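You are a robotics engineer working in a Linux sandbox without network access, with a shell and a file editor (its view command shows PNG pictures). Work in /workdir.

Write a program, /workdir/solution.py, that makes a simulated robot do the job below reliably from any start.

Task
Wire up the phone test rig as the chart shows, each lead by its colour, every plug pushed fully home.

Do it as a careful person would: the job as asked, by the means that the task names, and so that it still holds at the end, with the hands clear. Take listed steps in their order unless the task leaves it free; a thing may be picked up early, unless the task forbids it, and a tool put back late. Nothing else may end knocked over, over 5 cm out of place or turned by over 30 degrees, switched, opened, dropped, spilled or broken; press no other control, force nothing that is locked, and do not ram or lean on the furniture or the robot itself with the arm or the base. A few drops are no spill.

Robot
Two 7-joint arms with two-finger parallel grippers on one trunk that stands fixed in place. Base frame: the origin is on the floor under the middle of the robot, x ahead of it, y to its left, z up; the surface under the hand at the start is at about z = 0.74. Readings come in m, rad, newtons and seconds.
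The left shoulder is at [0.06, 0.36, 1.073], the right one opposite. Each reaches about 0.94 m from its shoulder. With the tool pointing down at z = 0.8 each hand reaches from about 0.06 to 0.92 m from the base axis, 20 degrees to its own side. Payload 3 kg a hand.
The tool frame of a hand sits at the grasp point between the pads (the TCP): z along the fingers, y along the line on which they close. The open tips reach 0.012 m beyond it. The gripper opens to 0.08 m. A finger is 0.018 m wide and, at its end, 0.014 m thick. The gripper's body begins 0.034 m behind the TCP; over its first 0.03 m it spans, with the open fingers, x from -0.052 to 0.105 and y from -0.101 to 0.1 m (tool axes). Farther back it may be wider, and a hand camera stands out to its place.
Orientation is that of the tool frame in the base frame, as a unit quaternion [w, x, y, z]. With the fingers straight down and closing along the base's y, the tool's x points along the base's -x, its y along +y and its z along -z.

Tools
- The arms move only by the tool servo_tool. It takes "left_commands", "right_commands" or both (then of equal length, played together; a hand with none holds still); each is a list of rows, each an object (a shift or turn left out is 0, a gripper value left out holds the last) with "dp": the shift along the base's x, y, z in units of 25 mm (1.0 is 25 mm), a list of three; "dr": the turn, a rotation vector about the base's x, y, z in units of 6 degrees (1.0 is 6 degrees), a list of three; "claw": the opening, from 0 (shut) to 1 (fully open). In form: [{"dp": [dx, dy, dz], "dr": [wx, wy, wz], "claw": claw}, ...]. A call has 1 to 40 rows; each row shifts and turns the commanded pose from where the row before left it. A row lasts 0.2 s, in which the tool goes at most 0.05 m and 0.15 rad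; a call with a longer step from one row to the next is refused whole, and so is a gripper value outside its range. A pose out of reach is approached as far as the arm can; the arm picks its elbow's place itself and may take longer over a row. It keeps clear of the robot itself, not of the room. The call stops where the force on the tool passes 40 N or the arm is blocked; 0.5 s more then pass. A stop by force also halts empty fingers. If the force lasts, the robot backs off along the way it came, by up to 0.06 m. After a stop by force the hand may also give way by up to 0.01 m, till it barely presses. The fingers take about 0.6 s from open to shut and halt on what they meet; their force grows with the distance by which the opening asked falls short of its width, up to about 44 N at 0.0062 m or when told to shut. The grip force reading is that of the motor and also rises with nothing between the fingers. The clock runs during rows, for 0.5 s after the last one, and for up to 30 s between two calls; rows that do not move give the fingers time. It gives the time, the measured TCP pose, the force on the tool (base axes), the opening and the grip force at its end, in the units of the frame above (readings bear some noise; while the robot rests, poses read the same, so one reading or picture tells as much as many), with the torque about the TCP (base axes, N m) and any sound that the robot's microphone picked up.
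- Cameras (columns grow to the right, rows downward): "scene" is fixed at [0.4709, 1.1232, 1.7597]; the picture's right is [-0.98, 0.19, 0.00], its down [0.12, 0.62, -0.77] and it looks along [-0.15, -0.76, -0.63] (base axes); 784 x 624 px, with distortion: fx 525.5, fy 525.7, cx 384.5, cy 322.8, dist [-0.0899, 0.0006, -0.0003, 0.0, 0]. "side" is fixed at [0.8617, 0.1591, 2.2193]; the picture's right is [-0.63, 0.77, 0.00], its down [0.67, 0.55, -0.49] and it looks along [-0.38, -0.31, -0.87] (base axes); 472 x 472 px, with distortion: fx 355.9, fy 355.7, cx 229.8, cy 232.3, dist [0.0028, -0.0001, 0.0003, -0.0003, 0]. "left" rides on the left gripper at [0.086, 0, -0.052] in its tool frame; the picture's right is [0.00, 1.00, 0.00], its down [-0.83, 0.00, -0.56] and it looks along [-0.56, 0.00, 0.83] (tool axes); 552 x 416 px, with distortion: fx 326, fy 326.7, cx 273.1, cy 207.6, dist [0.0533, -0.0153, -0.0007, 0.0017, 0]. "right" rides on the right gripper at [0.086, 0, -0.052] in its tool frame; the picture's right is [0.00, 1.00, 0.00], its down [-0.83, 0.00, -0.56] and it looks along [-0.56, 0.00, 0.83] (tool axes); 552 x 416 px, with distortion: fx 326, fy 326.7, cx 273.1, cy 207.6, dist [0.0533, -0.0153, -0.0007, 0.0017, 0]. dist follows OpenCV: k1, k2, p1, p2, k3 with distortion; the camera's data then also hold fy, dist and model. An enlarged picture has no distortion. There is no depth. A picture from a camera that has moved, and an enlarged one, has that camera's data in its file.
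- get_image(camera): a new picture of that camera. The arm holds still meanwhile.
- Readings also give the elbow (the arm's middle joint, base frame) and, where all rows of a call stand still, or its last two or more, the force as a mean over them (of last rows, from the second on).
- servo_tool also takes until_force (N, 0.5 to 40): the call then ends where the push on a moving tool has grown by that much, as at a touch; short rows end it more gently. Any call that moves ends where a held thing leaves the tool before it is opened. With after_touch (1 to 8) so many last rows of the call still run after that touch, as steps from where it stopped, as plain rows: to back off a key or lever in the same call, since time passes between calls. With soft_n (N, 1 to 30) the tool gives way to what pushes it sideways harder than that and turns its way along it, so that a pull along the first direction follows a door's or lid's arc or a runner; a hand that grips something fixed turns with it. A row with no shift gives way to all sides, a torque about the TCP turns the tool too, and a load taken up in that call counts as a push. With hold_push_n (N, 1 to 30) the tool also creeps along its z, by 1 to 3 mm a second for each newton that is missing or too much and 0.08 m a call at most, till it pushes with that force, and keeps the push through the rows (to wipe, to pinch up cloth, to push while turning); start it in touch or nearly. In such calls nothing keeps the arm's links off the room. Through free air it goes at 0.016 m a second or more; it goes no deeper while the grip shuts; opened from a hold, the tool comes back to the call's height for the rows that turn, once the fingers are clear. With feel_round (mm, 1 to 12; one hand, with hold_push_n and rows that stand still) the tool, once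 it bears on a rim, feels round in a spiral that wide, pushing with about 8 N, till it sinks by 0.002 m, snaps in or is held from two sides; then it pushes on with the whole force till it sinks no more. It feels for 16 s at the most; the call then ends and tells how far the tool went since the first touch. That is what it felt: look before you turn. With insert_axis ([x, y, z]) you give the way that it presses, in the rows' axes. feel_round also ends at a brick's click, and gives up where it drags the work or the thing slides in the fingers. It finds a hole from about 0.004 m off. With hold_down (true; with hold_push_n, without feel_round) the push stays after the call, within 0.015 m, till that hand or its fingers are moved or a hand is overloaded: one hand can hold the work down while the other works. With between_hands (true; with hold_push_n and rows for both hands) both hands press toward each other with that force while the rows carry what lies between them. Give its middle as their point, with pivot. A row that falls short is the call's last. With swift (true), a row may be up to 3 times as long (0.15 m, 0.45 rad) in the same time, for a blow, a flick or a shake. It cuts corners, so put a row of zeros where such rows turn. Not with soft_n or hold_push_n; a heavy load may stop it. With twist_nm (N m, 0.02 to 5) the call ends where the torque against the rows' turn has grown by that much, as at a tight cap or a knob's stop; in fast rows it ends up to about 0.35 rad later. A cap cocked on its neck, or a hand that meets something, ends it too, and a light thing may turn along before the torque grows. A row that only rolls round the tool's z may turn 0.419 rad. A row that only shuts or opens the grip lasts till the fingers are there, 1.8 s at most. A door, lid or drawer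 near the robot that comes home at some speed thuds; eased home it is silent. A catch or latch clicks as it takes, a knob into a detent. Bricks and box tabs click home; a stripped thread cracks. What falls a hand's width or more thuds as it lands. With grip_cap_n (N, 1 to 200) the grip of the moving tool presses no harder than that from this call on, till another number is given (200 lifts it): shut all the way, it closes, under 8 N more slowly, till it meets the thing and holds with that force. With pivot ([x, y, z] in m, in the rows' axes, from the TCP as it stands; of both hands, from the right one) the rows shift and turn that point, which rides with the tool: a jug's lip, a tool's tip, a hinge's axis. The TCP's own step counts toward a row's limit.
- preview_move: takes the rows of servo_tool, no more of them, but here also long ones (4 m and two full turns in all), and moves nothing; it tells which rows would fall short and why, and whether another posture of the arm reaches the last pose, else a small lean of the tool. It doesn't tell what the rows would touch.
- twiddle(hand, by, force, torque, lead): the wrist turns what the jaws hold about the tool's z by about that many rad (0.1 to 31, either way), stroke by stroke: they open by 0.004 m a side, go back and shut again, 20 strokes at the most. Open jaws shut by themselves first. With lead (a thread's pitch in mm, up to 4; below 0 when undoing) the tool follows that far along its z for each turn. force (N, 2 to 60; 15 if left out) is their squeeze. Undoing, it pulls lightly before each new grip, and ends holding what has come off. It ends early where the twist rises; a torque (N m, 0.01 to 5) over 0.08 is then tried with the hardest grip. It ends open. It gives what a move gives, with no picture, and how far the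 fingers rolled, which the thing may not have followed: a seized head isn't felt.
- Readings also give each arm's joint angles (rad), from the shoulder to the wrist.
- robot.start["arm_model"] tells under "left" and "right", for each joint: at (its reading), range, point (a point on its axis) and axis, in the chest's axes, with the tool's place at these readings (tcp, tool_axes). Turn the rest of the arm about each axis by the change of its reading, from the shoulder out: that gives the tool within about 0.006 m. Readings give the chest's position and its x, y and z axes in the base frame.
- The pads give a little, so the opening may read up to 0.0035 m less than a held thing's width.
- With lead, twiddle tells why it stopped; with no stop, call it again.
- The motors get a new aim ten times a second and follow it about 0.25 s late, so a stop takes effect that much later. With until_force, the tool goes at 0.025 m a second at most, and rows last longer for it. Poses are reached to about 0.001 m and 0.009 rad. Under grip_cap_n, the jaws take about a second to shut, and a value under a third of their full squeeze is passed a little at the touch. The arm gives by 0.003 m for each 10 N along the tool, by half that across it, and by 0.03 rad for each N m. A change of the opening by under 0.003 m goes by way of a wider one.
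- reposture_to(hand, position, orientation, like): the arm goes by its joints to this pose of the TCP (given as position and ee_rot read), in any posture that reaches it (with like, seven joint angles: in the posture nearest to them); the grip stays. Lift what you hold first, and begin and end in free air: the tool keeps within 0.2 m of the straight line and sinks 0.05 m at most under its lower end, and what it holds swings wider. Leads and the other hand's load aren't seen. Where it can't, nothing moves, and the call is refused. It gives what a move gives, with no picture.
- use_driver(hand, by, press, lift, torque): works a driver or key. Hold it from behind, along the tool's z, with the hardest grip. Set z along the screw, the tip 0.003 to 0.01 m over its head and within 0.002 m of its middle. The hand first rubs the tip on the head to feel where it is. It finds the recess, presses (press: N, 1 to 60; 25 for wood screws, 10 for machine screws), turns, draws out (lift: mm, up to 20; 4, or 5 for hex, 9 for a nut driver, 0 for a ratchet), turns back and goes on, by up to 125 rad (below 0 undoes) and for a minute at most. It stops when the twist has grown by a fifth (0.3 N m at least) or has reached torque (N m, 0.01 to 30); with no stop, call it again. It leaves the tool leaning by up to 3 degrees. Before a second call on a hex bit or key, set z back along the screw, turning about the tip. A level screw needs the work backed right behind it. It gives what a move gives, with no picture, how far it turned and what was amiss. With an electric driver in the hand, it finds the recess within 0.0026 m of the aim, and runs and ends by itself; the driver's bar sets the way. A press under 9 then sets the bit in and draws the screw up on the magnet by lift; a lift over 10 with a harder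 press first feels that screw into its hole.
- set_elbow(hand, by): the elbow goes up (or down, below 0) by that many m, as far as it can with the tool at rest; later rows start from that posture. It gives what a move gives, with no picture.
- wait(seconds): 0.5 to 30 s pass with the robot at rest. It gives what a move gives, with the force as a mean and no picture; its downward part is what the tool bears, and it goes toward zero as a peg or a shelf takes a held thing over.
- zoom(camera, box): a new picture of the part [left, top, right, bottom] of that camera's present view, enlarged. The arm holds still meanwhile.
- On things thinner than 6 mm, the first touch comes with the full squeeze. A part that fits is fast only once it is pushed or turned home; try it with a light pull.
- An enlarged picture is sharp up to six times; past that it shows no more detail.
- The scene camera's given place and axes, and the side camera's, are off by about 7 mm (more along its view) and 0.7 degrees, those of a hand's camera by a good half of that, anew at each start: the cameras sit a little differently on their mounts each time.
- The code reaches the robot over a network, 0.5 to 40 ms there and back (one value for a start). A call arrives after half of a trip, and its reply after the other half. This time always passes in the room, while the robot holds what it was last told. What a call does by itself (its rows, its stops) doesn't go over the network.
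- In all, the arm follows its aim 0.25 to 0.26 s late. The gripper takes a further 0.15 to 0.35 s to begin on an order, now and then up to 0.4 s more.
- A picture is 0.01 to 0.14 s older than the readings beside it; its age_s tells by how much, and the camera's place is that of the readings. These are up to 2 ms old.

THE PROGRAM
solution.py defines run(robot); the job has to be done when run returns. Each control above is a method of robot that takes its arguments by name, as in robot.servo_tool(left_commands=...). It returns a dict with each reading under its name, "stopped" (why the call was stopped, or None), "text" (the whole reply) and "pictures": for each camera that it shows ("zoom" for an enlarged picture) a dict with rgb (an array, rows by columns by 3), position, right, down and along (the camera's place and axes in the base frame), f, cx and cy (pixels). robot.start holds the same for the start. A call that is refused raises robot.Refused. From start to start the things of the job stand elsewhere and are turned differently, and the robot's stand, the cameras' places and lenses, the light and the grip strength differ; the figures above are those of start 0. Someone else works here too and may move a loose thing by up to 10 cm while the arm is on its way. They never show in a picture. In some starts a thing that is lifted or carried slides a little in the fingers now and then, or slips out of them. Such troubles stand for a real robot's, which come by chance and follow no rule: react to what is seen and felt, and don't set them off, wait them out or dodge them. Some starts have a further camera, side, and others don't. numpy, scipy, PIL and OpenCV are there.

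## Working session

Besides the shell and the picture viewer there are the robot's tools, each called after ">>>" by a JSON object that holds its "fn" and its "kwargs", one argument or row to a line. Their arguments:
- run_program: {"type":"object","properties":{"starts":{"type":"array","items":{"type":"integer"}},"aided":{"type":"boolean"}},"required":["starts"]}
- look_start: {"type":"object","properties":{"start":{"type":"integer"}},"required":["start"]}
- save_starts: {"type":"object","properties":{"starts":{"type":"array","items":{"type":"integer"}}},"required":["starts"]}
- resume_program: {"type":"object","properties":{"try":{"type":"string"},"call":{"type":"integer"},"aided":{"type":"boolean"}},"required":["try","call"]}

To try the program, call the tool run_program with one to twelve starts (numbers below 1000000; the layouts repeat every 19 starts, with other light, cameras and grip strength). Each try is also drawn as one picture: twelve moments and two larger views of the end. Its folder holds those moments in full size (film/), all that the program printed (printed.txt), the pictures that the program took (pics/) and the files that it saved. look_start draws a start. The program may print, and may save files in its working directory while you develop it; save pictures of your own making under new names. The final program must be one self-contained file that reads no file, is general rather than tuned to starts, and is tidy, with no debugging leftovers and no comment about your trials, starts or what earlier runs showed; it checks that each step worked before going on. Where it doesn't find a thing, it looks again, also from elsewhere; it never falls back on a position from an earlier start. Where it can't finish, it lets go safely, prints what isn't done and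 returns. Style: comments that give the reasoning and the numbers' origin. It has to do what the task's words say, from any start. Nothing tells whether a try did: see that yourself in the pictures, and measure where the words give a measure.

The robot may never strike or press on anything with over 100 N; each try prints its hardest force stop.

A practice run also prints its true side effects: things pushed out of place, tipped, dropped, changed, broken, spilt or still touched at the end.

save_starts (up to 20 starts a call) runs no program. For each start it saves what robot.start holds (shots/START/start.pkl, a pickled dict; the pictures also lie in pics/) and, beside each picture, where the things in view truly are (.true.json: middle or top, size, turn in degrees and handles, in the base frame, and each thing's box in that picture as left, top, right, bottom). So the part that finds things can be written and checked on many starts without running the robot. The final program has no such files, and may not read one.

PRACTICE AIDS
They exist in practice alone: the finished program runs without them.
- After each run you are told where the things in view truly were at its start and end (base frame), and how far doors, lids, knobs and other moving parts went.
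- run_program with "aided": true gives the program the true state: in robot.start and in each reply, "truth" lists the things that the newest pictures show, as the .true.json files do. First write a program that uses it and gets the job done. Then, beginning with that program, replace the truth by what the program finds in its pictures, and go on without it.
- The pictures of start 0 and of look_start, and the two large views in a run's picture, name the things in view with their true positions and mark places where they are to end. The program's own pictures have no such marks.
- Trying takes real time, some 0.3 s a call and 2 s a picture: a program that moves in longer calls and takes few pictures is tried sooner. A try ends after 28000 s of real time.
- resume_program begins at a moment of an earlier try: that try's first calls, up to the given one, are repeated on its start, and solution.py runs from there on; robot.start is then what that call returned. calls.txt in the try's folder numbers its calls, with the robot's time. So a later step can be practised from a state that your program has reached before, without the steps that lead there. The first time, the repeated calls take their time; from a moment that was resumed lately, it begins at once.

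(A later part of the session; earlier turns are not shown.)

>>> {"fn": "run_program", "kwargs": {
  "starts": [2,3,4,6,9,10,12,13,14,15,16,17]
}}

```text
start 2: the program ran to its end; ended at 1764 s after 692 calls; force stops 1, the hardest at 47 N; side effects: none; picture: runs/012_start2/film.png
truly, at the start (base frame, m): black test lead middle [0.451, 0.348, 0.742]; black plug middle [0.571, 0.314, 0.745], turned -116.0 degrees; black plug middle [0.552, 0.276, 0.745], turned -116.0 degrees; red test lead middle [0.492, 0.264, 0.742]; red plug middle [0.609, 0.224, 0.745], turned -119.0 degrees; red plug middle [0.589, 0.187, 0.745], turned -119.0 degrees; yellow test lead middle [0.547, 0.089, 0.742]; yellow plug middle [0.666, 0.126, 0.745], turned -83.0 degrees; yellow plug middle [0.672, 0.085, 0.745], turned -83.0 degrees; green test lead middle [0.481, -0.049, 0.745]; green plug middle [0.576, 0.035, 0.746], turned -57.0 degrees; green plug middle [0.594, -0.004, 0.746], turned -57.0 degrees; blue test lead middle [0.54, -0.056, 0.743]; blue plug middle [0.663, -0.057, 0.746], turned -100.0 degrees; blue plug middle [0.656, -0.098, 0.746], turned -99.0 degrees; pink test lead middle [0.485, -0.162, 0.742]
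truly, at the end (base frame, m): black test lead middle [0.603, 0.165, 0.759]; black plug middle [0.703, 0.294, 0.776], turned -90.0 degrees; black plug middle [0.702, 0.035, 0.776], turned -90.0 degrees; red test lead middle [0.585, 0.239, 0.762]; red plug middle [0.703, 0.256, 0.776], turned -90.0 degrees; red plug middle [0.703, 0.183, 0.776], turned -90.0 degrees; yellow test lead middle [0.585, 0.072, 0.759]; yellow plug middle [0.703, 0.145, 0.776], turned -90.0 degrees; yellow plug middle [0.702, -0.003, 0.776], turned -90.0 degrees; green test lead middle [0.622, -0.003, 0.763]; green plug middle [0.702, 0.107, 0.776], turned 90.0 degrees; green plug middle [0.702, -0.041, 0.776], turned 90.0 degrees; blue test lead middle [0.616, -0.123, 0.756]; blue plug middle [0.701, -0.223, 0.776], turned -90.0 degrees; blue plug middle [0.701, -0.079, 0.776], turned -90.0 degrees; pink test lead middle [0.586, -0.189, 0.758]
18 plugged; faulty []

start 3: the program ran to its end; ended at 1767 s after 689 calls; force stops 1, the hardest at 40 N; side effects: none; picture: runs/012_start3/film.png
truly, at the start (base frame, m): black test lead middle [0.344, 0.182, 0.742]; black plug middle [0.466, 0.202, 0.745], turned -90.0 degrees; black plug middle [0.466, 0.16, 0.745], turned -90.0 degrees; red test lead middle [0.484, 0.297, 0.742]; red plug middle [0.602, 0.256, 0.745], turned -119.0 degrees; red plug middle [0.581, 0.219, 0.745], turned -119.0 degrees; yellow test lead middle [0.431, 0.078, 0.742]; yellow plug middle [0.547, 0.127, 0.745], turned -76.0 degrees; yellow plug middle [0.554, 0.086, 0.745], turned -77.0 degrees; green test lead middle [0.42, 0.01, 0.742]; green plug middle [0.54, 0.038, 0.745], turned -86.0 degrees; green plug middle [0.545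, -0.004, 0.745], turned -91.0 degrees; blue test lead middle [0.502, -0.13, 0.746]; blue plug middle [0.607, -0.068, 0.746], turned -72.0 degrees; blue plug middle [0.62, -0.108, 0.746], turned -72.0 degrees; pink test lead middle [0.414, -0.115, 0.742]
truly, at the end (base frame, m): black test lead middle [0.552, 0.164, 0.763]; black plug middle [0.653, 0.294, 0.776], turned -90.0 degrees; black plug middle [0.653, 0.035, 0.776], turned -90.0 degrees; red test lead middle [0.532, 0.224, 0.758]; red plug middle [0.653, 0.256, 0.776], turned -90.0 degrees; red plug middle [0.653, 0.183, 0.776], turned -90.0 degrees; yellow test lead middle [0.536, 0.072, 0.757]; yellow plug middle [0.653, 0.145, 0.776], turned -90.0 degrees; yellow plug middle [0.652, -0.003, 0.776], turned -90.0 degrees; green test lead middle [0.535, 0.036, 0.759]; green plug middle [0.652, 0.107, 0.776], turned -90.0 degrees; green plug middle [0.652, -0.041, 0.776], turned -91.0 degrees; blue test lead middle [0.536, -0.16, 0.759]; blue plug middle [0.651, -0.079, 0.776], turned -90.0 degrees; pink test lead middle [0.57, -0.204, 0.765]; pink plug middle [0.651, -0.117, 0.776], turned -90.0 degrees
17 plugged; faulty []

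start 4: the program ran to its end; ended at 1646 s after 681 calls; force stops 0; side effects: none; picture: runs/012_start4/film.png
truly, at the start (base frame, m): black test lead middle [0.334, 0.281, 0.742]; black plug middle [0.455, 0.251, 0.745], turned -114.0 degrees; black plug middle [0.438, 0.213, 0.745], turned -114.0 degrees; red test lead middle [0.435, 0.181, 0.742]; red plug middle [0.561, 0.175, 0.745], turned -108.0 degrees; red plug middle [0.548, 0.135, 0.745], turned -108.0 degrees; yellow test lead middle [0.292, -0.074, 0.741]; yellow plug middle [0.414, -0.045, 0.745], turned -87.0 degrees; yellow plug middle [0.416, -0.087, 0.745], turned -87.0 degrees; green test lead middle [0.449, 0.059, 0.742]; green plug middle [0.571, 0.085, 0.745], turned -88.0 degrees; green plug middle [0.573, 0.043, 0.745], turned -88.0 degrees; blue test lead middle [0.402, -0.157, 0.742]; blue plug middle [0.52, -0.129, 0.746], turned -83.0 degrees; blue plug middle [0.525, -0.17, 0.746], turned -84.0 degrees; pink test lead middle [0.41, -0.224, 0.742]
truly, at the end (base frame, m): black test lead middle [0.511, 0.117, 0.765]; black plug middle [0.602, -0.015, 0.776], turned -91.0 degrees; black plug middle [0.603, 0.244, 0.776], turned -90.0 degrees; red test lead middle [0.496, 0.127, 0.759]; red plug middle [0.603, 0.206, 0.776], turned -90.0 degrees; red plug middle [0.602, 0.133, 0.776], turned -91.0 degrees; yellow test lead middle [0.497, 0.021, 0.76]; yellow plug middle [0.602, -0.053, 0.776], turned -90.0 degrees; yellow plug middle [0.603, 0.095, 0.776], turned -90.0 degrees; green test lead middle [0.498, -0.016, 0.758]; green plug middle [0.602, -0.091, 0.776], turned -90.0 degrees; green plug middle [0.602, 0.057, 0.776], turned -90.0 degrees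; blue test lead middle [0.487, -0.214, 0.76]; blue plug middle [0.601, -0.129, 0.776], turned -90.0 degrees; blue plug middle [0.601, -0.273, 0.776], turned -90.0 degrees; pink test lead middle [0.487, -0.231, 0.758]
18 plugged; faulty []

start 6: the program ran to its end; ended at 1552 s after 613 calls; force stops 0; side effects: none; picture: runs/012_start6/film.png
truly, at the start (base frame, m): black test lead middle [0.418, 0.422, 0.742]; black plug middle [0.531, 0.372, 0.745], turned -123.0 degrees; black plug middle [0.508, 0.337, 0.745], turned -123.0 degrees; red test lead middle [0.426, 0.285, 0.742]; red plug middle [0.549, 0.27, 0.745], turned -107.0 degrees; red plug middle [0.537, 0.23, 0.745], turned -107.0 degrees; yellow test lead middle [0.496, 0.251, 0.747]; yellow plug middle [0.62, 0.253, 0.746], turned -102.0 degrees; yellow plug middle [0.611, 0.212, 0.745], turned -102.0 degrees; green test lead middle [0.479, 0.147, 0.742]; green plug middle [0.603, 0.157, 0.745], turned -95.0 degrees; green plug middle [0.599, 0.115, 0.745], turned -95.0 degrees; blue test lead middle [0.455, -0.066, 0.743]; blue plug middle [0.569, -0.015, 0.746], turned -71.0 degrees; blue plug middle [0.577, -0.061, 0.746], turned -82.0 degrees; pink test lead middle [0.456, -0.103, 0.743]
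truly, at the end (base frame, m): black test lead middle [0.552, 0.215, 0.762]; black plug middle [0.653, 0.344, 0.776], turned -90.0 degrees; black plug middle [0.652, 0.085, 0.776], turned -91.0 degrees; red test lead middle [0.532, 0.267, 0.758]; red plug middle [0.653, 0.306, 0.776], turned -90.0 degrees; red plug middle [0.653, 0.233, 0.776], turned -90.0 degrees; yellow test lead middle [0.552, 0.123, 0.764]; yellow plug middle [0.652, 0.047, 0.776], turned -90.0 degrees; yellow plug middle [0.653, 0.195, 0.776], turned -90.0 degrees; green test lead middle [0.536, 0.083, 0.758]; green plug middle [0.653, 0.157, 0.776], turned -90.0 degrees; green plug middle [0.652, 0.009, 0.776], turned -90.0 degrees; blue test lead middle [0.535, -0.101, 0.757]; blue plug middle [0.651, -0.029, 0.776], turned -90.0 degrees; blue plug middle [0.651, -0.173, 0.776], turned -90.0 degrees; pink test lead middle [0.536, -0.142, 0.759]
17 plugged; faulty []

start 9: the program ran to its end; ended at 2100 s after 987 calls; force stops 1, the hardest at 40 N; side effects: none; picture: runs/012_start9/film.png
truly, at the start (base frame, m): black test lead middle [0.592, 0.417, 0.742]; black plug middle [0.706, 0.368, 0.745], turned -123.0 degrees; black plug middle [0.683, 0.333, 0.745], turned -123.0 degrees; red test lead middle [0.528, 0.275, 0.742]; red plug middle [0.653, 0.27, 0.745], turned -102.0 degrees; red plug middle [0.644, 0.229, 0.745], turned -102.0 degrees; yellow test lead middle [0.56, 0.13, 0.742]; yellow plug middle [0.68, 0.165, 0.745], turned -84.0 degrees; yellow plug middle [0.684, 0.123, 0.745], turned -84.0 degrees; green test lead middle [0.54, 0.029, 0.742]; green plug middle [0.656, 0.074, 0.745], turned -79.0 degrees; green plug middle [0.664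, 0.032, 0.745], turned -79.0 degrees; blue test lead middle [0.579, -0.067, 0.743]; blue plug middle [0.689, -0.016, 0.746], turned -70.0 degrees; blue plug middle [0.699, -0.042, 0.746], turned -75.0 degrees; pink test lead middle [0.548, -0.124, 0.743]
truly, at the end (base frame, m): black test lead middle [0.654, 0.203, 0.765]; black plug middle [0.753, 0.344, 0.776], turned -90.0 degrees; black plug middle [0.753, 0.085, 0.776], turned -90.0 degrees; red test lead middle [0.632, 0.267, 0.757]; red plug middle [0.753, 0.306, 0.776], turned -90.0 degrees; red plug middle [0.753, 0.233, 0.776], turned -90.0 degrees; yellow test lead middle [0.636, 0.12, 0.758]; yellow plug middle [0.753, 0.195, 0.776], turned -90.0 degrees; yellow plug middle [0.752, 0.047, 0.776], turned -90.0 degrees; green test lead middle [0.673, 0.023, 0.763]; green plug middle [0.753, 0.157, 0.776], turned -90.0 degrees; green plug middle [0.753, 0.009, 0.776], turned -90.0 degrees; blue test lead middle [0.659, -0.085, 0.757]; blue plug middle [0.751, -0.173, 0.776], turned -90.0 degrees; blue plug middle [0.751, -0.029, 0.776], turned -90.0 degrees; pink test lead middle [0.637, -0.134, 0.754]
17 plugged; faulty []

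start 10: the program ran to its end; ended at 1954 s after 868 calls; force stops 1, the hardest at 40 N; side effects: none; picture: runs/012_start10/film.png
truly, at the start (base frame, m): black test lead middle [0.547, 0.261, 0.742]; black plug middle [0.655, 0.323, 0.745], turned -70.0 degrees; black plug middle [0.67, 0.283, 0.745], turned -70.0 degrees; red test lead middle [0.463, 0.184, 0.742]; red plug middle [0.586, 0.2, 0.745], turned -92.0 degrees; red plug middle [0.584, 0.158, 0.745], turned -92.0 degrees; yellow test lead middle [0.489, 0.091, 0.743]; yellow plug middle [0.614, 0.101, 0.745], turned -98.0 degrees; yellow plug middle [0.608, 0.059, 0.745], turned -93.0 degrees; green test lead middle [0.561, 0.051, 0.742]; green plug middle [0.671, 0.072, 0.745], turned -100.0 degrees; green plug middle [0.693, 0.024, 0.745], turned -94.0 degrees; blue test lead middle [0.599, -0.039, 0.742]; blue plug middle [0.719, -0.009, 0.746], turned -86.0 degrees; blue plug middle [0.722, -0.051, 0.746], turned -86.0 degrees; pink test lead middle [0.532, -0.18, 0.742]
truly, at the end (base frame, m): black test lead middle [0.665, 0.166, 0.765]; black plug middle [0.752, 0.035, 0.776], turned -91.0 degrees; black plug middle [0.753, 0.294, 0.776], turned -90.0 degrees; red test lead middle [0.646, 0.242, 0.76]; red plug middle [0.753, 0.183, 0.776], turned -90.0 degrees; red plug middle [0.753, 0.256, 0.776], turned -90.0 degrees; yellow test lead middle [0.638, 0.08, 0.759]; yellow plug middle [0.753, 0.145, 0.776], turned -90.0 degrees; yellow plug middle [0.752, -0.003, 0.776], turned -90.0 degrees; green test lead middle [0.639, 0.049, 0.759]; green plug middle [0.753, 0.107, 0.776], turned -90.0 degrees; green plug middle [0.752, -0.041, 0.776], turned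 -90.0 degrees; blue test lead middle [0.646, -0.149, 0.761]; blue plug middle [0.751, -0.223, 0.776], turned -90.0 degrees; blue plug middle [0.751, -0.079, 0.776], turned -90.0 degrees; pink test lead middle [0.636, -0.19, 0.758]
16 plugged; faulty []

start 12: the program ran to its end; ended at 1982 s after 837 calls; force stops 1, the hardest at 40 N; side effects: none; picture: runs/012_start12/film.png
truly, at the start (base frame, m): black test lead middle [0.371, 0.337, 0.742]; black plug middle [0.475, 0.406, 0.745], turned -66.0 degrees; black plug middle [0.492, 0.368, 0.745], turned -66.0 degrees; red test lead middle [0.349, 0.234, 0.742]; red plug middle [0.447, 0.31, 0.745], turned -62.0 degrees; red plug middle [0.467, 0.273, 0.745], turned -62.0 degrees; yellow test lead middle [0.366, 0.171, 0.742]; yellow plug middle [0.478, 0.225, 0.745], turned -74.0 degrees; yellow plug middle [0.49, 0.184, 0.745], turned -74.0 degrees; green test lead middle [0.407, 0.072, 0.744]; green plug middle [0.524, 0.119, 0.745], turned -78.0 degrees; green plug middle [0.53, 0.077, 0.746], turned -74.0 degrees; blue test lead middle [0.373, 0.073, 0.747]; blue plug middle [0.491, 0.045, 0.746], turned 81.0 degrees; blue plug middle [0.475, 0.012, 0.746], turned 59.0 degrees; pink test lead middle [0.435, 0.024, 0.743]
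truly, at the end (base frame, m): black test lead middle [0.517, 0.265, 0.766]; black plug middle [0.603, 0.135, 0.776], turned -90.0 degrees; black plug middle [0.603, 0.394, 0.776], turned -90.0 degrees; red test lead middle [0.321, 0.191, 0.742]; red plug middle [0.425, 0.273, 0.745], turned -56.0 degrees; red plug middle [0.416, 0.246, 0.745], turned -39.0 degrees; yellow test lead middle [0.486, 0.171, 0.758]; yellow plug middle [0.603, 0.245, 0.776], turned -90.0 degrees; yellow plug middle [0.603, 0.097, 0.776], turned -90.0 degrees; green test lead middle [0.513, 0.093, 0.774]; green plug middle [0.603, 0.059, 0.776], turned -90.0 degrees; green plug middle [0.602, 0.206, 0.776], turned -89.0 degrees; blue test lead middle [0.498, -0.03, 0.77]; blue plug middle [0.601, 0.021, 0.776], turned 90.0 degrees; blue plug middle [0.601, -0.123, 0.776], turned 90.0 degrees; pink test lead middle [0.517, -0.038, 0.766]
15 plugged; faulty []

start 13: the program ran to its end; ended at 1634 s after 666 calls; force stops 0; side effects: none; picture: runs/012_start13/film.png
truly, at the start (base frame, m): black test lead middle [0.49, 0.421, 0.742]; black plug middle [0.613, 0.401, 0.745], turned -109.0 degrees; black plug middle [0.599, 0.361, 0.745], turned -109.0 degrees; red test lead middle [0.53, 0.299, 0.742]; red plug middle [0.651, 0.325, 0.745], turned -88.0 degrees; red plug middle [0.653, 0.283, 0.745], turned -88.0 degrees; yellow test lead middle [0.474, 0.173, 0.742]; yellow plug middle [0.595, 0.2, 0.745], turned -88.0 degrees; yellow plug middle [0.597, 0.158, 0.745], turned -88.0 degrees; green test lead middle [0.534, 0.058, 0.743]; green plug middle [0.646, 0.114, 0.745], turned -73.0 degrees; green plug middle [0.656, 0.073, 0.745], turned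 -74.0 degrees; blue test lead middle [0.459, 0.005, 0.743]; blue plug middle [0.58, 0.024, 0.747], turned -92.0 degrees; blue plug middle [0.58, -0.016, 0.746], turned -95.0 degrees; pink test lead middle [0.451, -0.051, 0.755]
truly, at the end (base frame, m): black test lead middle [0.609, 0.217, 0.768]; black plug middle [0.702, 0.085, 0.776], turned -90.0 degrees; black plug middle [0.703, 0.344, 0.776], turned -90.0 degrees; red test lead middle [0.594, 0.229, 0.758]; red plug middle [0.703, 0.306, 0.776], turned -89.0 degrees; red plug middle [0.703, 0.233, 0.776], turned -90.0 degrees; yellow test lead middle [0.586, 0.122, 0.756]; yellow plug middle [0.703, 0.195, 0.776], turned -90.0 degrees; yellow plug middle [0.703, 0.047, 0.776], turned -90.0 degrees; green test lead middle [0.6, 0.08, 0.76]; green plug middle [0.702, 0.009, 0.776], turned -89.0 degrees; green plug middle [0.702, 0.157, 0.776], turned -90.0 degrees; blue test lead middle [0.618, -0.137, 0.771]; blue plug middle [0.701, -0.173, 0.776], turned -90.0 degrees; blue plug middle [0.701, -0.029, 0.776], turned -90.0 degrees; pink test lead middle [0.587, -0.141, 0.761]
18 plugged; faulty []

start 14: the program ran to its end; ended at 2059 s after 881 calls; force stops 0; side effects: none; picture: runs/012_start14/film.png
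truly, at the start (base frame, m): black test lead middle [0.594, 0.51, 0.742]; black plug middle [0.718, 0.513, 0.745], turned -98.0 degrees; black plug middle [0.712, 0.472, 0.745], turned -98.0 degrees; red test lead middle [0.588, 0.382, 0.742]; red plug middle [0.706, 0.422, 0.745], turned -81.0 degrees; red plug middle [0.712, 0.38, 0.745], turned -81.0 degrees; yellow test lead middle [0.578, 0.232, 0.745]; yellow plug middle [0.697, 0.282, 0.745], turned -76.0 degrees; yellow plug middle [0.698, 0.239, 0.745], turned -74.0 degrees; green test lead middle [0.565, 0.204, 0.743]; green plug middle [0.69, 0.182, 0.745], turned -105.0 degrees; green plug middle [0.671, 0.144, 0.745], turned -107.0 degrees; blue test lead middle [0.585, 0.099, 0.742]; blue plug middle [0.708, 0.088, 0.746], turned -105.0 degrees; blue plug middle [0.697, 0.048, 0.746], turned -105.0 degrees; pink test lead middle [0.495, -0.022, 0.742]
truly, at the end (base frame, m): black test lead middle [0.623, 0.498, 0.743]; black plug middle [0.745, 0.521, 0.745], turned -91.0 degrees; black plug middle [0.738, 0.474, 0.75], turned -98.0 degrees; red test lead middle [0.631, 0.372, 0.759]; red plug middle [0.752, 0.406, 0.776], turned -90.0 degrees; red plug middle [0.752, 0.333, 0.776], turned -91.0 degrees; yellow test lead middle [0.637, 0.211, 0.759]; yellow plug middle [0.752, 0.295, 0.776], turned -90.0 degrees; yellow plug middle [0.752, 0.147, 0.776], turned -90.0 degrees; green test lead middle [0.637, 0.195, 0.758]; green plug middle [0.752, 0.257, 0.776], turned -90.0 degrees; green plug middle [0.752, 0.109, 0.776], turned -90.0 degrees; blue test lead middle [0.637, -0.014, 0.76]; blue plug middle [0.751, 0.071, 0.776], turned -90.0 degrees; blue plug middle [0.751, -0.073, 0.776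], turned -90.0 degrees; pink test lead middle [0.636, -0.036, 0.757]
16 plugged; faulty []

start 15: the program ran to its end; ended at 2106 s after 862 calls; force stops 1, the hardest at 40 N; side effects: none; picture: runs/012_start15/film.png
truly, at the start (base frame, m): black test lead middle [0.562, 0.366, 0.742]; black plug middle [0.678, 0.411, 0.745], turned -79.0 degrees; black plug middle [0.686, 0.369, 0.745], turned -79.0 degrees; red test lead middle [0.483, 0.213, 0.743]; red plug middle [0.605, 0.241, 0.746], turned -87.0 degrees; red plug middle [0.607, 0.198, 0.745], turned -87.0 degrees; yellow test lead middle [0.599, 0.25, 0.742]; yellow plug middle [0.713, 0.201, 0.745], turned -123.0 degrees; yellow plug middle [0.691, 0.165, 0.745], turned -123.0 degrees; green test lead middle [0.556, 0.058, 0.742]; green plug middle [0.679, 0.074, 0.745], turned -92.0 degrees; green plug middle [0.678, 0.032, 0.745], turned -92.0 degrees; blue test lead middle [0.554, -0.106, 0.744]; blue plug middle [0.641, -0.021, 0.746], turned -57.0 degrees; blue plug middle [0.668, -0.056, 0.746], turned -59.0 degrees; pink test lead middle [0.559, -0.159, 0.742]
truly, at the end (base frame, m): black test lead middle [0.66, 0.215, 0.766]; black plug middle [0.753, 0.085, 0.776], turned -90.0 degrees; black plug middle [0.753, 0.344, 0.776], turned -90.0 degrees; red test lead middle [0.65, 0.221, 0.763]; red plug middle [0.753, 0.306, 0.776], turned -90.0 degrees; red plug middle [0.753, 0.233, 0.776], turned -90.0 degrees; yellow test lead middle [0.635, 0.122, 0.759]; yellow plug middle [0.753, 0.195, 0.776], turned -90.0 degrees; yellow plug middle [0.752, 0.047, 0.776], turned -90.0 degrees; green test lead middle [0.636, 0.082, 0.758]; green plug middle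 [0.752, 0.157, 0.776], turned -90.0 degrees; green plug middle [0.752, 0.009, 0.776], turned -90.0 degrees; blue test lead middle [0.649, -0.101, 0.759]; blue plug middle [0.751, -0.173, 0.776], turned -90.0 degrees; blue plug middle [0.751, -0.029, 0.776], turned -90.0 degrees; pink test lead middle [0.635, -0.141, 0.759]
18 plugged; faulty []

start 16: the program ran to its end; ended at 1795 s after 723 calls; force stops 0; side effects: none; picture: runs/012_start16/film.png
truly, at the start (base frame, m): black test lead middle [0.455, 0.372, 0.742]; black plug middle [0.539, 0.463, 0.745], turned -52.0 degrees; black plug middle [0.566, 0.43, 0.745], turned -54.0 degrees; red test lead middle [0.378, 0.289, 0.743]; red plug middle [0.493, 0.314, 0.746], turned -89.0 degrees; red plug middle [0.503, 0.303, 0.745], turned -77.0 degrees; yellow test lead middle [0.408, 0.222, 0.742]; yellow plug middle [0.532, 0.222, 0.745], turned -100.0 degrees; yellow plug middle [0.525, 0.181, 0.745], turned -100.0 degrees; green test lead middle [0.409, 0.125, 0.742]; green plug middle [0.531, 0.149, 0.745], turned -89.0 degrees; green plug middle [0.532, 0.107, 0.745], turned -89.0 degrees; blue test lead middle [0.373, 0.022, 0.744]; blue plug middle [0.491, 0.07, 0.746], turned -75.0 degrees; blue plug middle [0.491, 0.03, 0.746], turned -77.0 degrees; pink test lead middle [0.38, -0.045, 0.744]
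truly, at the end (base frame, m): black test lead middle [0.517, 0.267, 0.763]; black plug middle [0.603, 0.135, 0.776], turned -90.0 degrees; black plug middle [0.603, 0.394, 0.776], turned -90.0 degrees; red test lead middle [0.498, 0.274, 0.759]; red plug middle [0.603, 0.356, 0.776], turned -90.0 degrees; red plug middle [0.603, 0.283, 0.776], turned -90.0 degrees; yellow test lead middle [0.486, 0.165, 0.759]; yellow plug middle [0.603, 0.245, 0.776], turned -90.0 degrees; yellow plug middle [0.602, 0.097, 0.776], turned -91.0 degrees; green test lead middle [0.486, 0.129, 0.757]; green plug middle [0.603, 0.207, 0.776], turned -90.0 degrees; green plug middle [0.603, 0.059, 0.776], turned -90.0 degrees; blue test lead middle [0.486, -0.06, 0.76]; blue plug middle [0.601, 0.021, 0.776], turned -90.0 degrees; blue plug middle [0.601, -0.123, 0.776], turned -90.0 degrees; pink test lead middle [0.485, -0.086, 0.757]
18 plugged; faulty []

start 17: the program ran to its end; ended at 2079 s after 841 calls; force stops 0; side effects: none; picture: runs/012_start17/film.png
truly, at the start (base frame, m): black test lead middle [0.445, 0.222, 0.742]; black plug middle [0.547, 0.292, 0.745], turned -65.0 degrees; black plug middle [0.565, 0.254, 0.745], turned -65.0 degrees; red test lead middle [0.375, 0.054, 0.743]; red plug middle [0.496, 0.087, 0.745], turned -87.0 degrees; red plug middle [0.498, 0.012, 0.745], turned -102.0 degrees; yellow test lead middle [0.445, 0.074, 0.744]; yellow plug middle [0.562, 0.101, 0.745], turned -82.0 degrees; yellow plug middle [0.569, 0.059, 0.745], turned -81.0 degrees; green test lead middle [0.462, 0.013, 0.742]; green plug middle [0.582, -0.008, 0.745], turned -108.0 degrees; green plug middle [0.572, -0.049, 0.745],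 turned -110.0 degrees; blue test lead middle [0.495, -0.11, 0.742]; blue plug middle [0.618, -0.12, 0.746], turned -104.0 degrees; blue plug middle [0.607, -0.161, 0.746], turned -105.0 degrees; pink test lead middle [0.452, -0.236, 0.742]
truly, at the end (base frame, m): black test lead middle [0.558, 0.118, 0.765]; black plug middle [0.652, -0.015, 0.776], turned -90.0 degrees; black plug middle [0.653, 0.244, 0.776], turned -90.0 degrees; red test lead middle [0.549, 0.136, 0.759]; red plug middle [0.653, 0.133, 0.776], turned -90.0 degrees; red plug middle [0.652, 0.206, 0.776], turned -90.0 degrees; yellow test lead middle [0.536, 0.011, 0.759]; yellow plug middle [0.652, 0.095, 0.776], turned -89.0 degrees; yellow plug middle [0.652, -0.053, 0.776], turned -90.0 degrees; green test lead middle [0.537, -0.014, 0.758]; green plug middle [0.653, 0.057, 0.776], turned -90.0 degrees; green plug middle [0.652, -0.091, 0.776], turned -90.0 degrees; blue test lead middle [0.535, -0.205, 0.759]; blue plug middle [0.651, -0.129, 0.776], turned -90.0 degrees; blue plug middle [0.651, -0.273, 0.776], turned -90.0 degrees; pink test lead middle [0.536, -0.246, 0.758]
16 plugged; faulty []
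```

```bash
cd /workdir && ls && wc -l src/*.py && python3 summ.py 012
```

```text
ba0.py
build.py
colstat.py
cov.py
dev.py
exlib.py
k2.py
k3.py
kin.py
lg.py
mont.py
off.py
pics
qs.py
runs
sh.py
shots
solution.py
src
src_009
src_010
start0
summ.py
t1.py
t10.py
t11.py
t12.py
t13.py
t14.py
t15.py
t2.py
t3.py
t4.py
t5.py
t6.py
t7.py
t8.py
t8b.py
t9.py
tile.py
v
x_collect.py
x_post.py
  146 src/a_model.py
  178 src/b_view.py
  192 src/c_arms.py
  275 src/d_find.py
  154 src/e_grip.py
  449 src/g_job.py
 1394 total
## 012_start10 16 plugged; faulty [] E21
  red@251: g1.5 OK | g0.1 <left stop l force tool changed by> | g11.8 P7 | g1.7 | g6.3 OK
  blue@635: g1.0 OK | g5.0 P1 | g1.9 OK
  orange@941: E E E unseen <no orange was seen> | E g0.0 <right hand cannot reach pose> | E g0.6 <right hand cannot reach pose> | E g0.8 P3 40N | E g0.1 q0.13 <orange caught before HUB 12V> | E g0.0 P4 | E g0.5 <right hand cannot reach pose> | E g2.3 P3 | E g0.0 q0.19 <orange caught before HUB 12V> | E g0.0 P4 | E g0.1 <right hand cannot reach pose> | E g0.1 P4 | E g0.0 <orange sits badly in> | E g0.9 P4 | E g0.8 <right hand cannot reach pose> | E g0.7 P7
  CHECK PROGRAMMER USB purple 0.79 [-4.0, -0.5, -0.6]
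  press@1400: ~PROGRAMMER_USB (1.4) ~HUB_2 ok E E E
## 012_start12 15 plugged; faulty [] E46
  white@152: E g0.0 OK | E g1.8 <landed 0.008 m too high> | E g9.5 P4 | E E E E E g0.1 <right hand cannot reach pose> | E g5.3 P5
  red@431: <left stop l arm was blocked (arm n> | <left stop l arm was blocked (arm n> | g0.2 no(-11.4) no(-11.4) no(-12.3) no(-12.3) no(-8.4) no(-8.4) <red did not snap into METER A> | E g0.0 P2
  pink@708: E g0.0 OK | E E E unseen P5 | g7.2 P5 <right stop r force tool changed by> | g0.7 OK
  blue@857: g35.7 P5 | E g3.6 <landed 0.009 m too high> | E g6.5 OK | E g0.5 <landed 0.010 m too high> | g2.1 P16 <right stop r force tool changed by> <caught while rising> | g1.9 OK
  green@1059: E g2.1 <closed 0.0144 m green> | E g3.3 P3 | E g0.1 OK | E E g0.0 OK
  white@1288: E E <right stop r arm was blocked (arm> | E E <right stop r arm was blocked (arm> | E E <right stop r arm was blocked (arm> | E E <right stop r arm was blocked (arm>
  red@1341: E g59.9 P3 | E g43.5 P4 | E g27.1 P5 40N | g6.2 <closed 0.0139 m red>
  white@1466: E E <right stop r arm was blocked (arm> | E E <right stop r arm was blocked (arm> | E E <right stop r arm was blocked (arm>
  CHECK FIXTURE USB white 0.87 [-7.2, -3.0, 10.0]
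  press@1529: ~FIXTURE_USB (3.4) ~HUB_2 <right hand cannot reach pose> ~HUB_12V <right hand cannot reach pose> E
## 012_start13 18 plugged; faulty [] E7
  blue@393: E g0.0 OK | E g8.7 P4 | g9.2 P9 | g8.4 P8 <missed blue cable> | g8.7 P7 <missed blue cable>
  green@558: g52.2 P22 | g0.9 OK | g0.1 OK
  press@1027: ~HUB_12V ok E E
## 012_start14 16 plugged; faulty [] E17
  red@38: g0.5 OK | g0.6 no(-1.8) OK
  orange@253: g0.0 OK | g9.5 P5 | g9.0 P7 | g9.4 P8 | g10.2 P8
  purple@422: g38.3 P16 <landed 0.007 m too high> | g38.6 P24 <landed 0.007 m too high> | g39.1 P23 <landed 0.007 m too high> | g39.2 P25 <landed 0.007 m too high>
  blue@685: g1.6 OK | g12.0 P4 | g0.0 OK
  black@894: E g0.6 <left hand cannot reach pose> | E g1.7 P2 | E g2.7 <left hand cannot reach pose> | E g2.2 P3
  orange@987: E g11.7 P8 | g12.0 P11 | g21.7 P11 | g34.5 P11
  purple@1121: g91.4 P12 | E g54.7 P21 <landed 0.007 m too high> | g53.1 P22 <landed 0.009 m too high> | g38.6 P5
  black@1230: E g1.6 <left hand cannot reach pose> | E g0.3 P3 <left hand cannot reach pose> | E g1.1 <left hand cannot reach pose> | E g0.2 P4
  orange@1311: E g37.2 P15 | E g6.9 OK
  black@1486: E E g2.1 <left hand cannot reach pose>
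  press@1522: ~HUB_12V ok E E
## 012_start15 18 plugged; faulty [] E15
  pink@331: g0.2 no(-4.1) no(-2.9) OK | g0.1 OK
  yellow@452: g5.4 P6 <left stop l force tool changed by> <caught while rising> | g6.4 P3 | g0.7 OK | g12.9 P2 | g14.2 P3 40N | g13.4 P3 | g0.0 OK
  black@709: g0.2 OK | g0.0 no(-1.7) OK
  orange@815: E g0.2 OK | E g0.1 <right hand cannot reach pose> | E g0.0 P2 | E g0.7 <right stop r force tool changed by> | E E E g11.0 P16
  blue@997: g3.6 OK | g3.2 <landed 0.024 m too high> | g3.0 P4 | g3.4 OK
  white@1144: g9.9 P24 <missed white cable> | g34.4 P24 <right stop r held thing left tool;> | g4.7 OK | g0.7 OK
  orange@1289: E g3.7 <landed 0.015 m too high> | E g3.0 P22 <missed orange cable> | E g4.8 <landed 0.010 m too high> | g2.9 P20 | E g9.0 <closed 0.0033 m orange> | g8.8 P26 | E g0.0 OK
  CHECK SUPPLY + red 0.71 [-2.7, 0.5, 0.3]
  CHECK HUB 12V orange 0.72 [-3.0, 0.7, -2.9]
  press@1503: ~SUPPLY_+ (1.6) ~HUB_12V (0.2) E E E
## 012_start16 18 plugged; faulty [] E24
  red@36: E g43.9 P4 | E g0.5 OK | E g5.3 P12 | <left stop l arm was blocked (arm n> | E g2.2 OK
  yellow@231: E g1.5 OK | g9.7 P2 | g8.5 P2 | g9.2 P4 | g5.9 OK
  blue@474: E g2.7 <left stop l held thing left tool;> | E g0.0 OK | E g8.9 P3 | E E g1.6 OK
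  green@638: E g2.1 OK | E E E E E unseen E E P6 | E E g5.3 OK
  white@892: g0.0 OK | E E g18.7 P4 | E g0.1 OK
  press@1204: ~HUB_1 (-0.2) ~HUB_12V ok E
## 012_start17 16 plugged; faulty [] E12
  red@226: g6.8 P7 | g0.5 OK | g3.6 OK
  green@452: g1.1 OK | unseen P6 <left stop l force tool changed by> <caught while rising> | g1.0 OK
  blue@690: g0.8 <landed 0.021 m too high> | g0.8 P3 | g1.7 OK | g0.2 OK
  pink@810: g0.4 OK | unseen P6 <caught while rising> | g1.5 <right hand cannot reach pose> | E g5.0 OK
  white@1005: g11.1 P13 | g5.5 no(-2.4) no(-2.4) no(6.9) no(7.2) <white sits badly in> | g7.6 P13 | E g0.0 no(5.9) no(6.0) <white sits badly in> | g7.2 P10 | E <right stop r arm was blocked (arm> | g0.0 <right hand cannot reach pose> | E <right stop r arm was blocked (arm> | E g0.0 P10 | g13.7 <landed 0.007 m too high> | g12.5 q0.15 <white sits badly in> | g1.3 P8 | <right stop r arm was blocked (arm> | E <right stop r arm was blocked (arm> | g2.3 OK
  CHECK PROGRAMMER USB purple 0.27 [2.5, -4.3, 12.6]
  press@1528: ~METER_V (-0.2) ~PROGRAMMER_USB <closed 0.0000 m at PROGRAMMER USB> ~HUB_12V ok E E E
## 012_start2 18 plugged; faulty [] E11
  blue@35: g0.0 OK | E g0.2 <landed 0.012 m too high> | E g0.3 P2 | g1.3 OK
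  black@266: g0.1 no(-3.6) no(-2.4) OK | g13.9 P4 <left stop l force tool changed by> <caught while rising> | g9.3 P5 <left stop l force tool changed by> <caught while rising> <caught while rising> <caught while rising> | 40N <left stop l force tool passed its> | g2.3 OK
  green@481: E g49.6 P19 | g0.0 OK | E E g0.0 OK
  yellow@612: g0.6 <landed 0.023 m too high> | g0.6 P4 | g51.0 P7 | g7.7 OK | g0.7 OK
  pink@948: g0.4 OK | g14.1 P2 | g0.0 OK
  CHECK SUPPLY + red 0.81 [-3.7, -0.2, 0.3]
  press@1166: ~SUPPLY_+ (1.5) ~HUB_12V ok E E E
## 012_start3 17 plugged; faulty [] E8
 <refused>
  orange@33: E g0.2 OK | g6.2 P3 | g1.7 OK
  green@526: g1.1 OK | g6.1 P3 | g0.7 OK
  purple@718: g1.7 OK | E E unseen P3 <right stop r force tool changed by> <caught while rising> | g0.4 <landed 0.013 m too high> | E g0.5 pop! OK
  pink@869: g33.9 P5 | g10.7 P7 | g3.1 <closed 0.0127 m pink> | g1.4 P21 40N | g1.6 OK | g1.4 no(-2.8) no(-0.9) no(-3.1) OK
  CHECK HUB 12V orange -0.11 [-9.7, -4.0, -4.9]
  press@1183: ~HUB_12V <closed 0.0000 m at HUB 12V> E E
## 012_start4 18 plugged; faulty [] E22
  purple@37: <refused> E g0.2 OK | <refused> E g0.0 OK
  black@235: <left stop l arm was blocked (arm n> | E E <left stop l arm was blocked (arm n> | E E E <left stop l arm was blocked (arm n> | E E <left stop l arm was blocked (arm n>
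  orange@280: <refused> E g0.1 OK | <refused> g0.1 OK
  blue@650: g0.7 OK | g8.8 P3 | g3.0 OK
  black@844: <left stop l arm was blocked (arm n> | <left stop l arm was blocked (arm n> | E E E g0.3 no(-5.3) no(-5.3) no(-1.9) OK | E g0.0 OK
  CHECK FIXTURE USB white 0.75 [-2.5, -2.5, 8.3]
  press@1030: ~HUB_12V ok E E
## 012_start6 17 plugged; faulty [] E11
  pink@395: E g0.5 OK | E g0.1 no(-2.3) OK
  orange@683: g0.1 OK | g4.6 <landed 0.020 m too high> | g3.1 P5 <caught while rising> | E g0.0 OK
  blue@819: E g2.1 OK | E E g4.0 pop! no(-4.7) no(-2.8) OK
  CHECK FIXTURE USB white -0.07 [-11.5, 3.0, -11.2]
  CHECK PROGRAMMER AUDIO pink 0.68 [-3.0, 0.3, 0.3]
  CHECK HUB 1 white 0.42 [-3.0, 2.0, -1.7]
  CHECK HUB 2 purple 0.74 [-4.7, 0.3, 0.0]
  CHECK HUB 12V orange 0.74 [-3.2, -0.3, 2.3]
  press@962: ~FIXTURE_USB <closed 0.0000 m at FIXTURE USB>
  CHECK PROGRAMMER USB purple 0.73 [-2.8, -0.8, -0.3] E E
## 012_start9 17 plugged; faulty [] E80
  black@463: g0.2 OK | g- P4 | g11.2 P2 | g1.4 OK
  orange@626: E g0.4 OK | E g0.3 <right hand cannot reach pose> | E g0.0 P3 | E E E unseen E E P3 <right hand cannot reach pose> | E E E unseen E E P3 <right hand cannot reach pose>
  blue@789: g4.8 OK | g10.4 P2 | g2.3 <right stop r force tool changed by> | g0.1 OK
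  white@943: g0.1 OK | g13.5 P3 40N | g0.0 OK
  orange@1057: E E E E unseen E E P3 <right hand cannot reach pose> | E E E unseen E E P4 <right hand cannot reach pose> | E E E E unseen E E P4 <right hand cannot reach pose> | E E E unseen E E P4 <right hand cannot reach pose> | E E E unseen E E P4 <right hand cannot reach pose> | E E E unseen E E P5 <right hand cannot reach pose> | E E E unseen E E P4 <right hand cannot reach pose> | E E E unseen E E P5 <right hand cannot reach pose> | E E E unseen E E P4 <right hand cannot reach pose> | E E E unseen E E P3 <right hand cannot reach pose> | E E E unseen E E P5 | E E E E E unseen E E P4 <right hand cannot reach pose>
  press@1519: ~HUB_12V ok E E E
```

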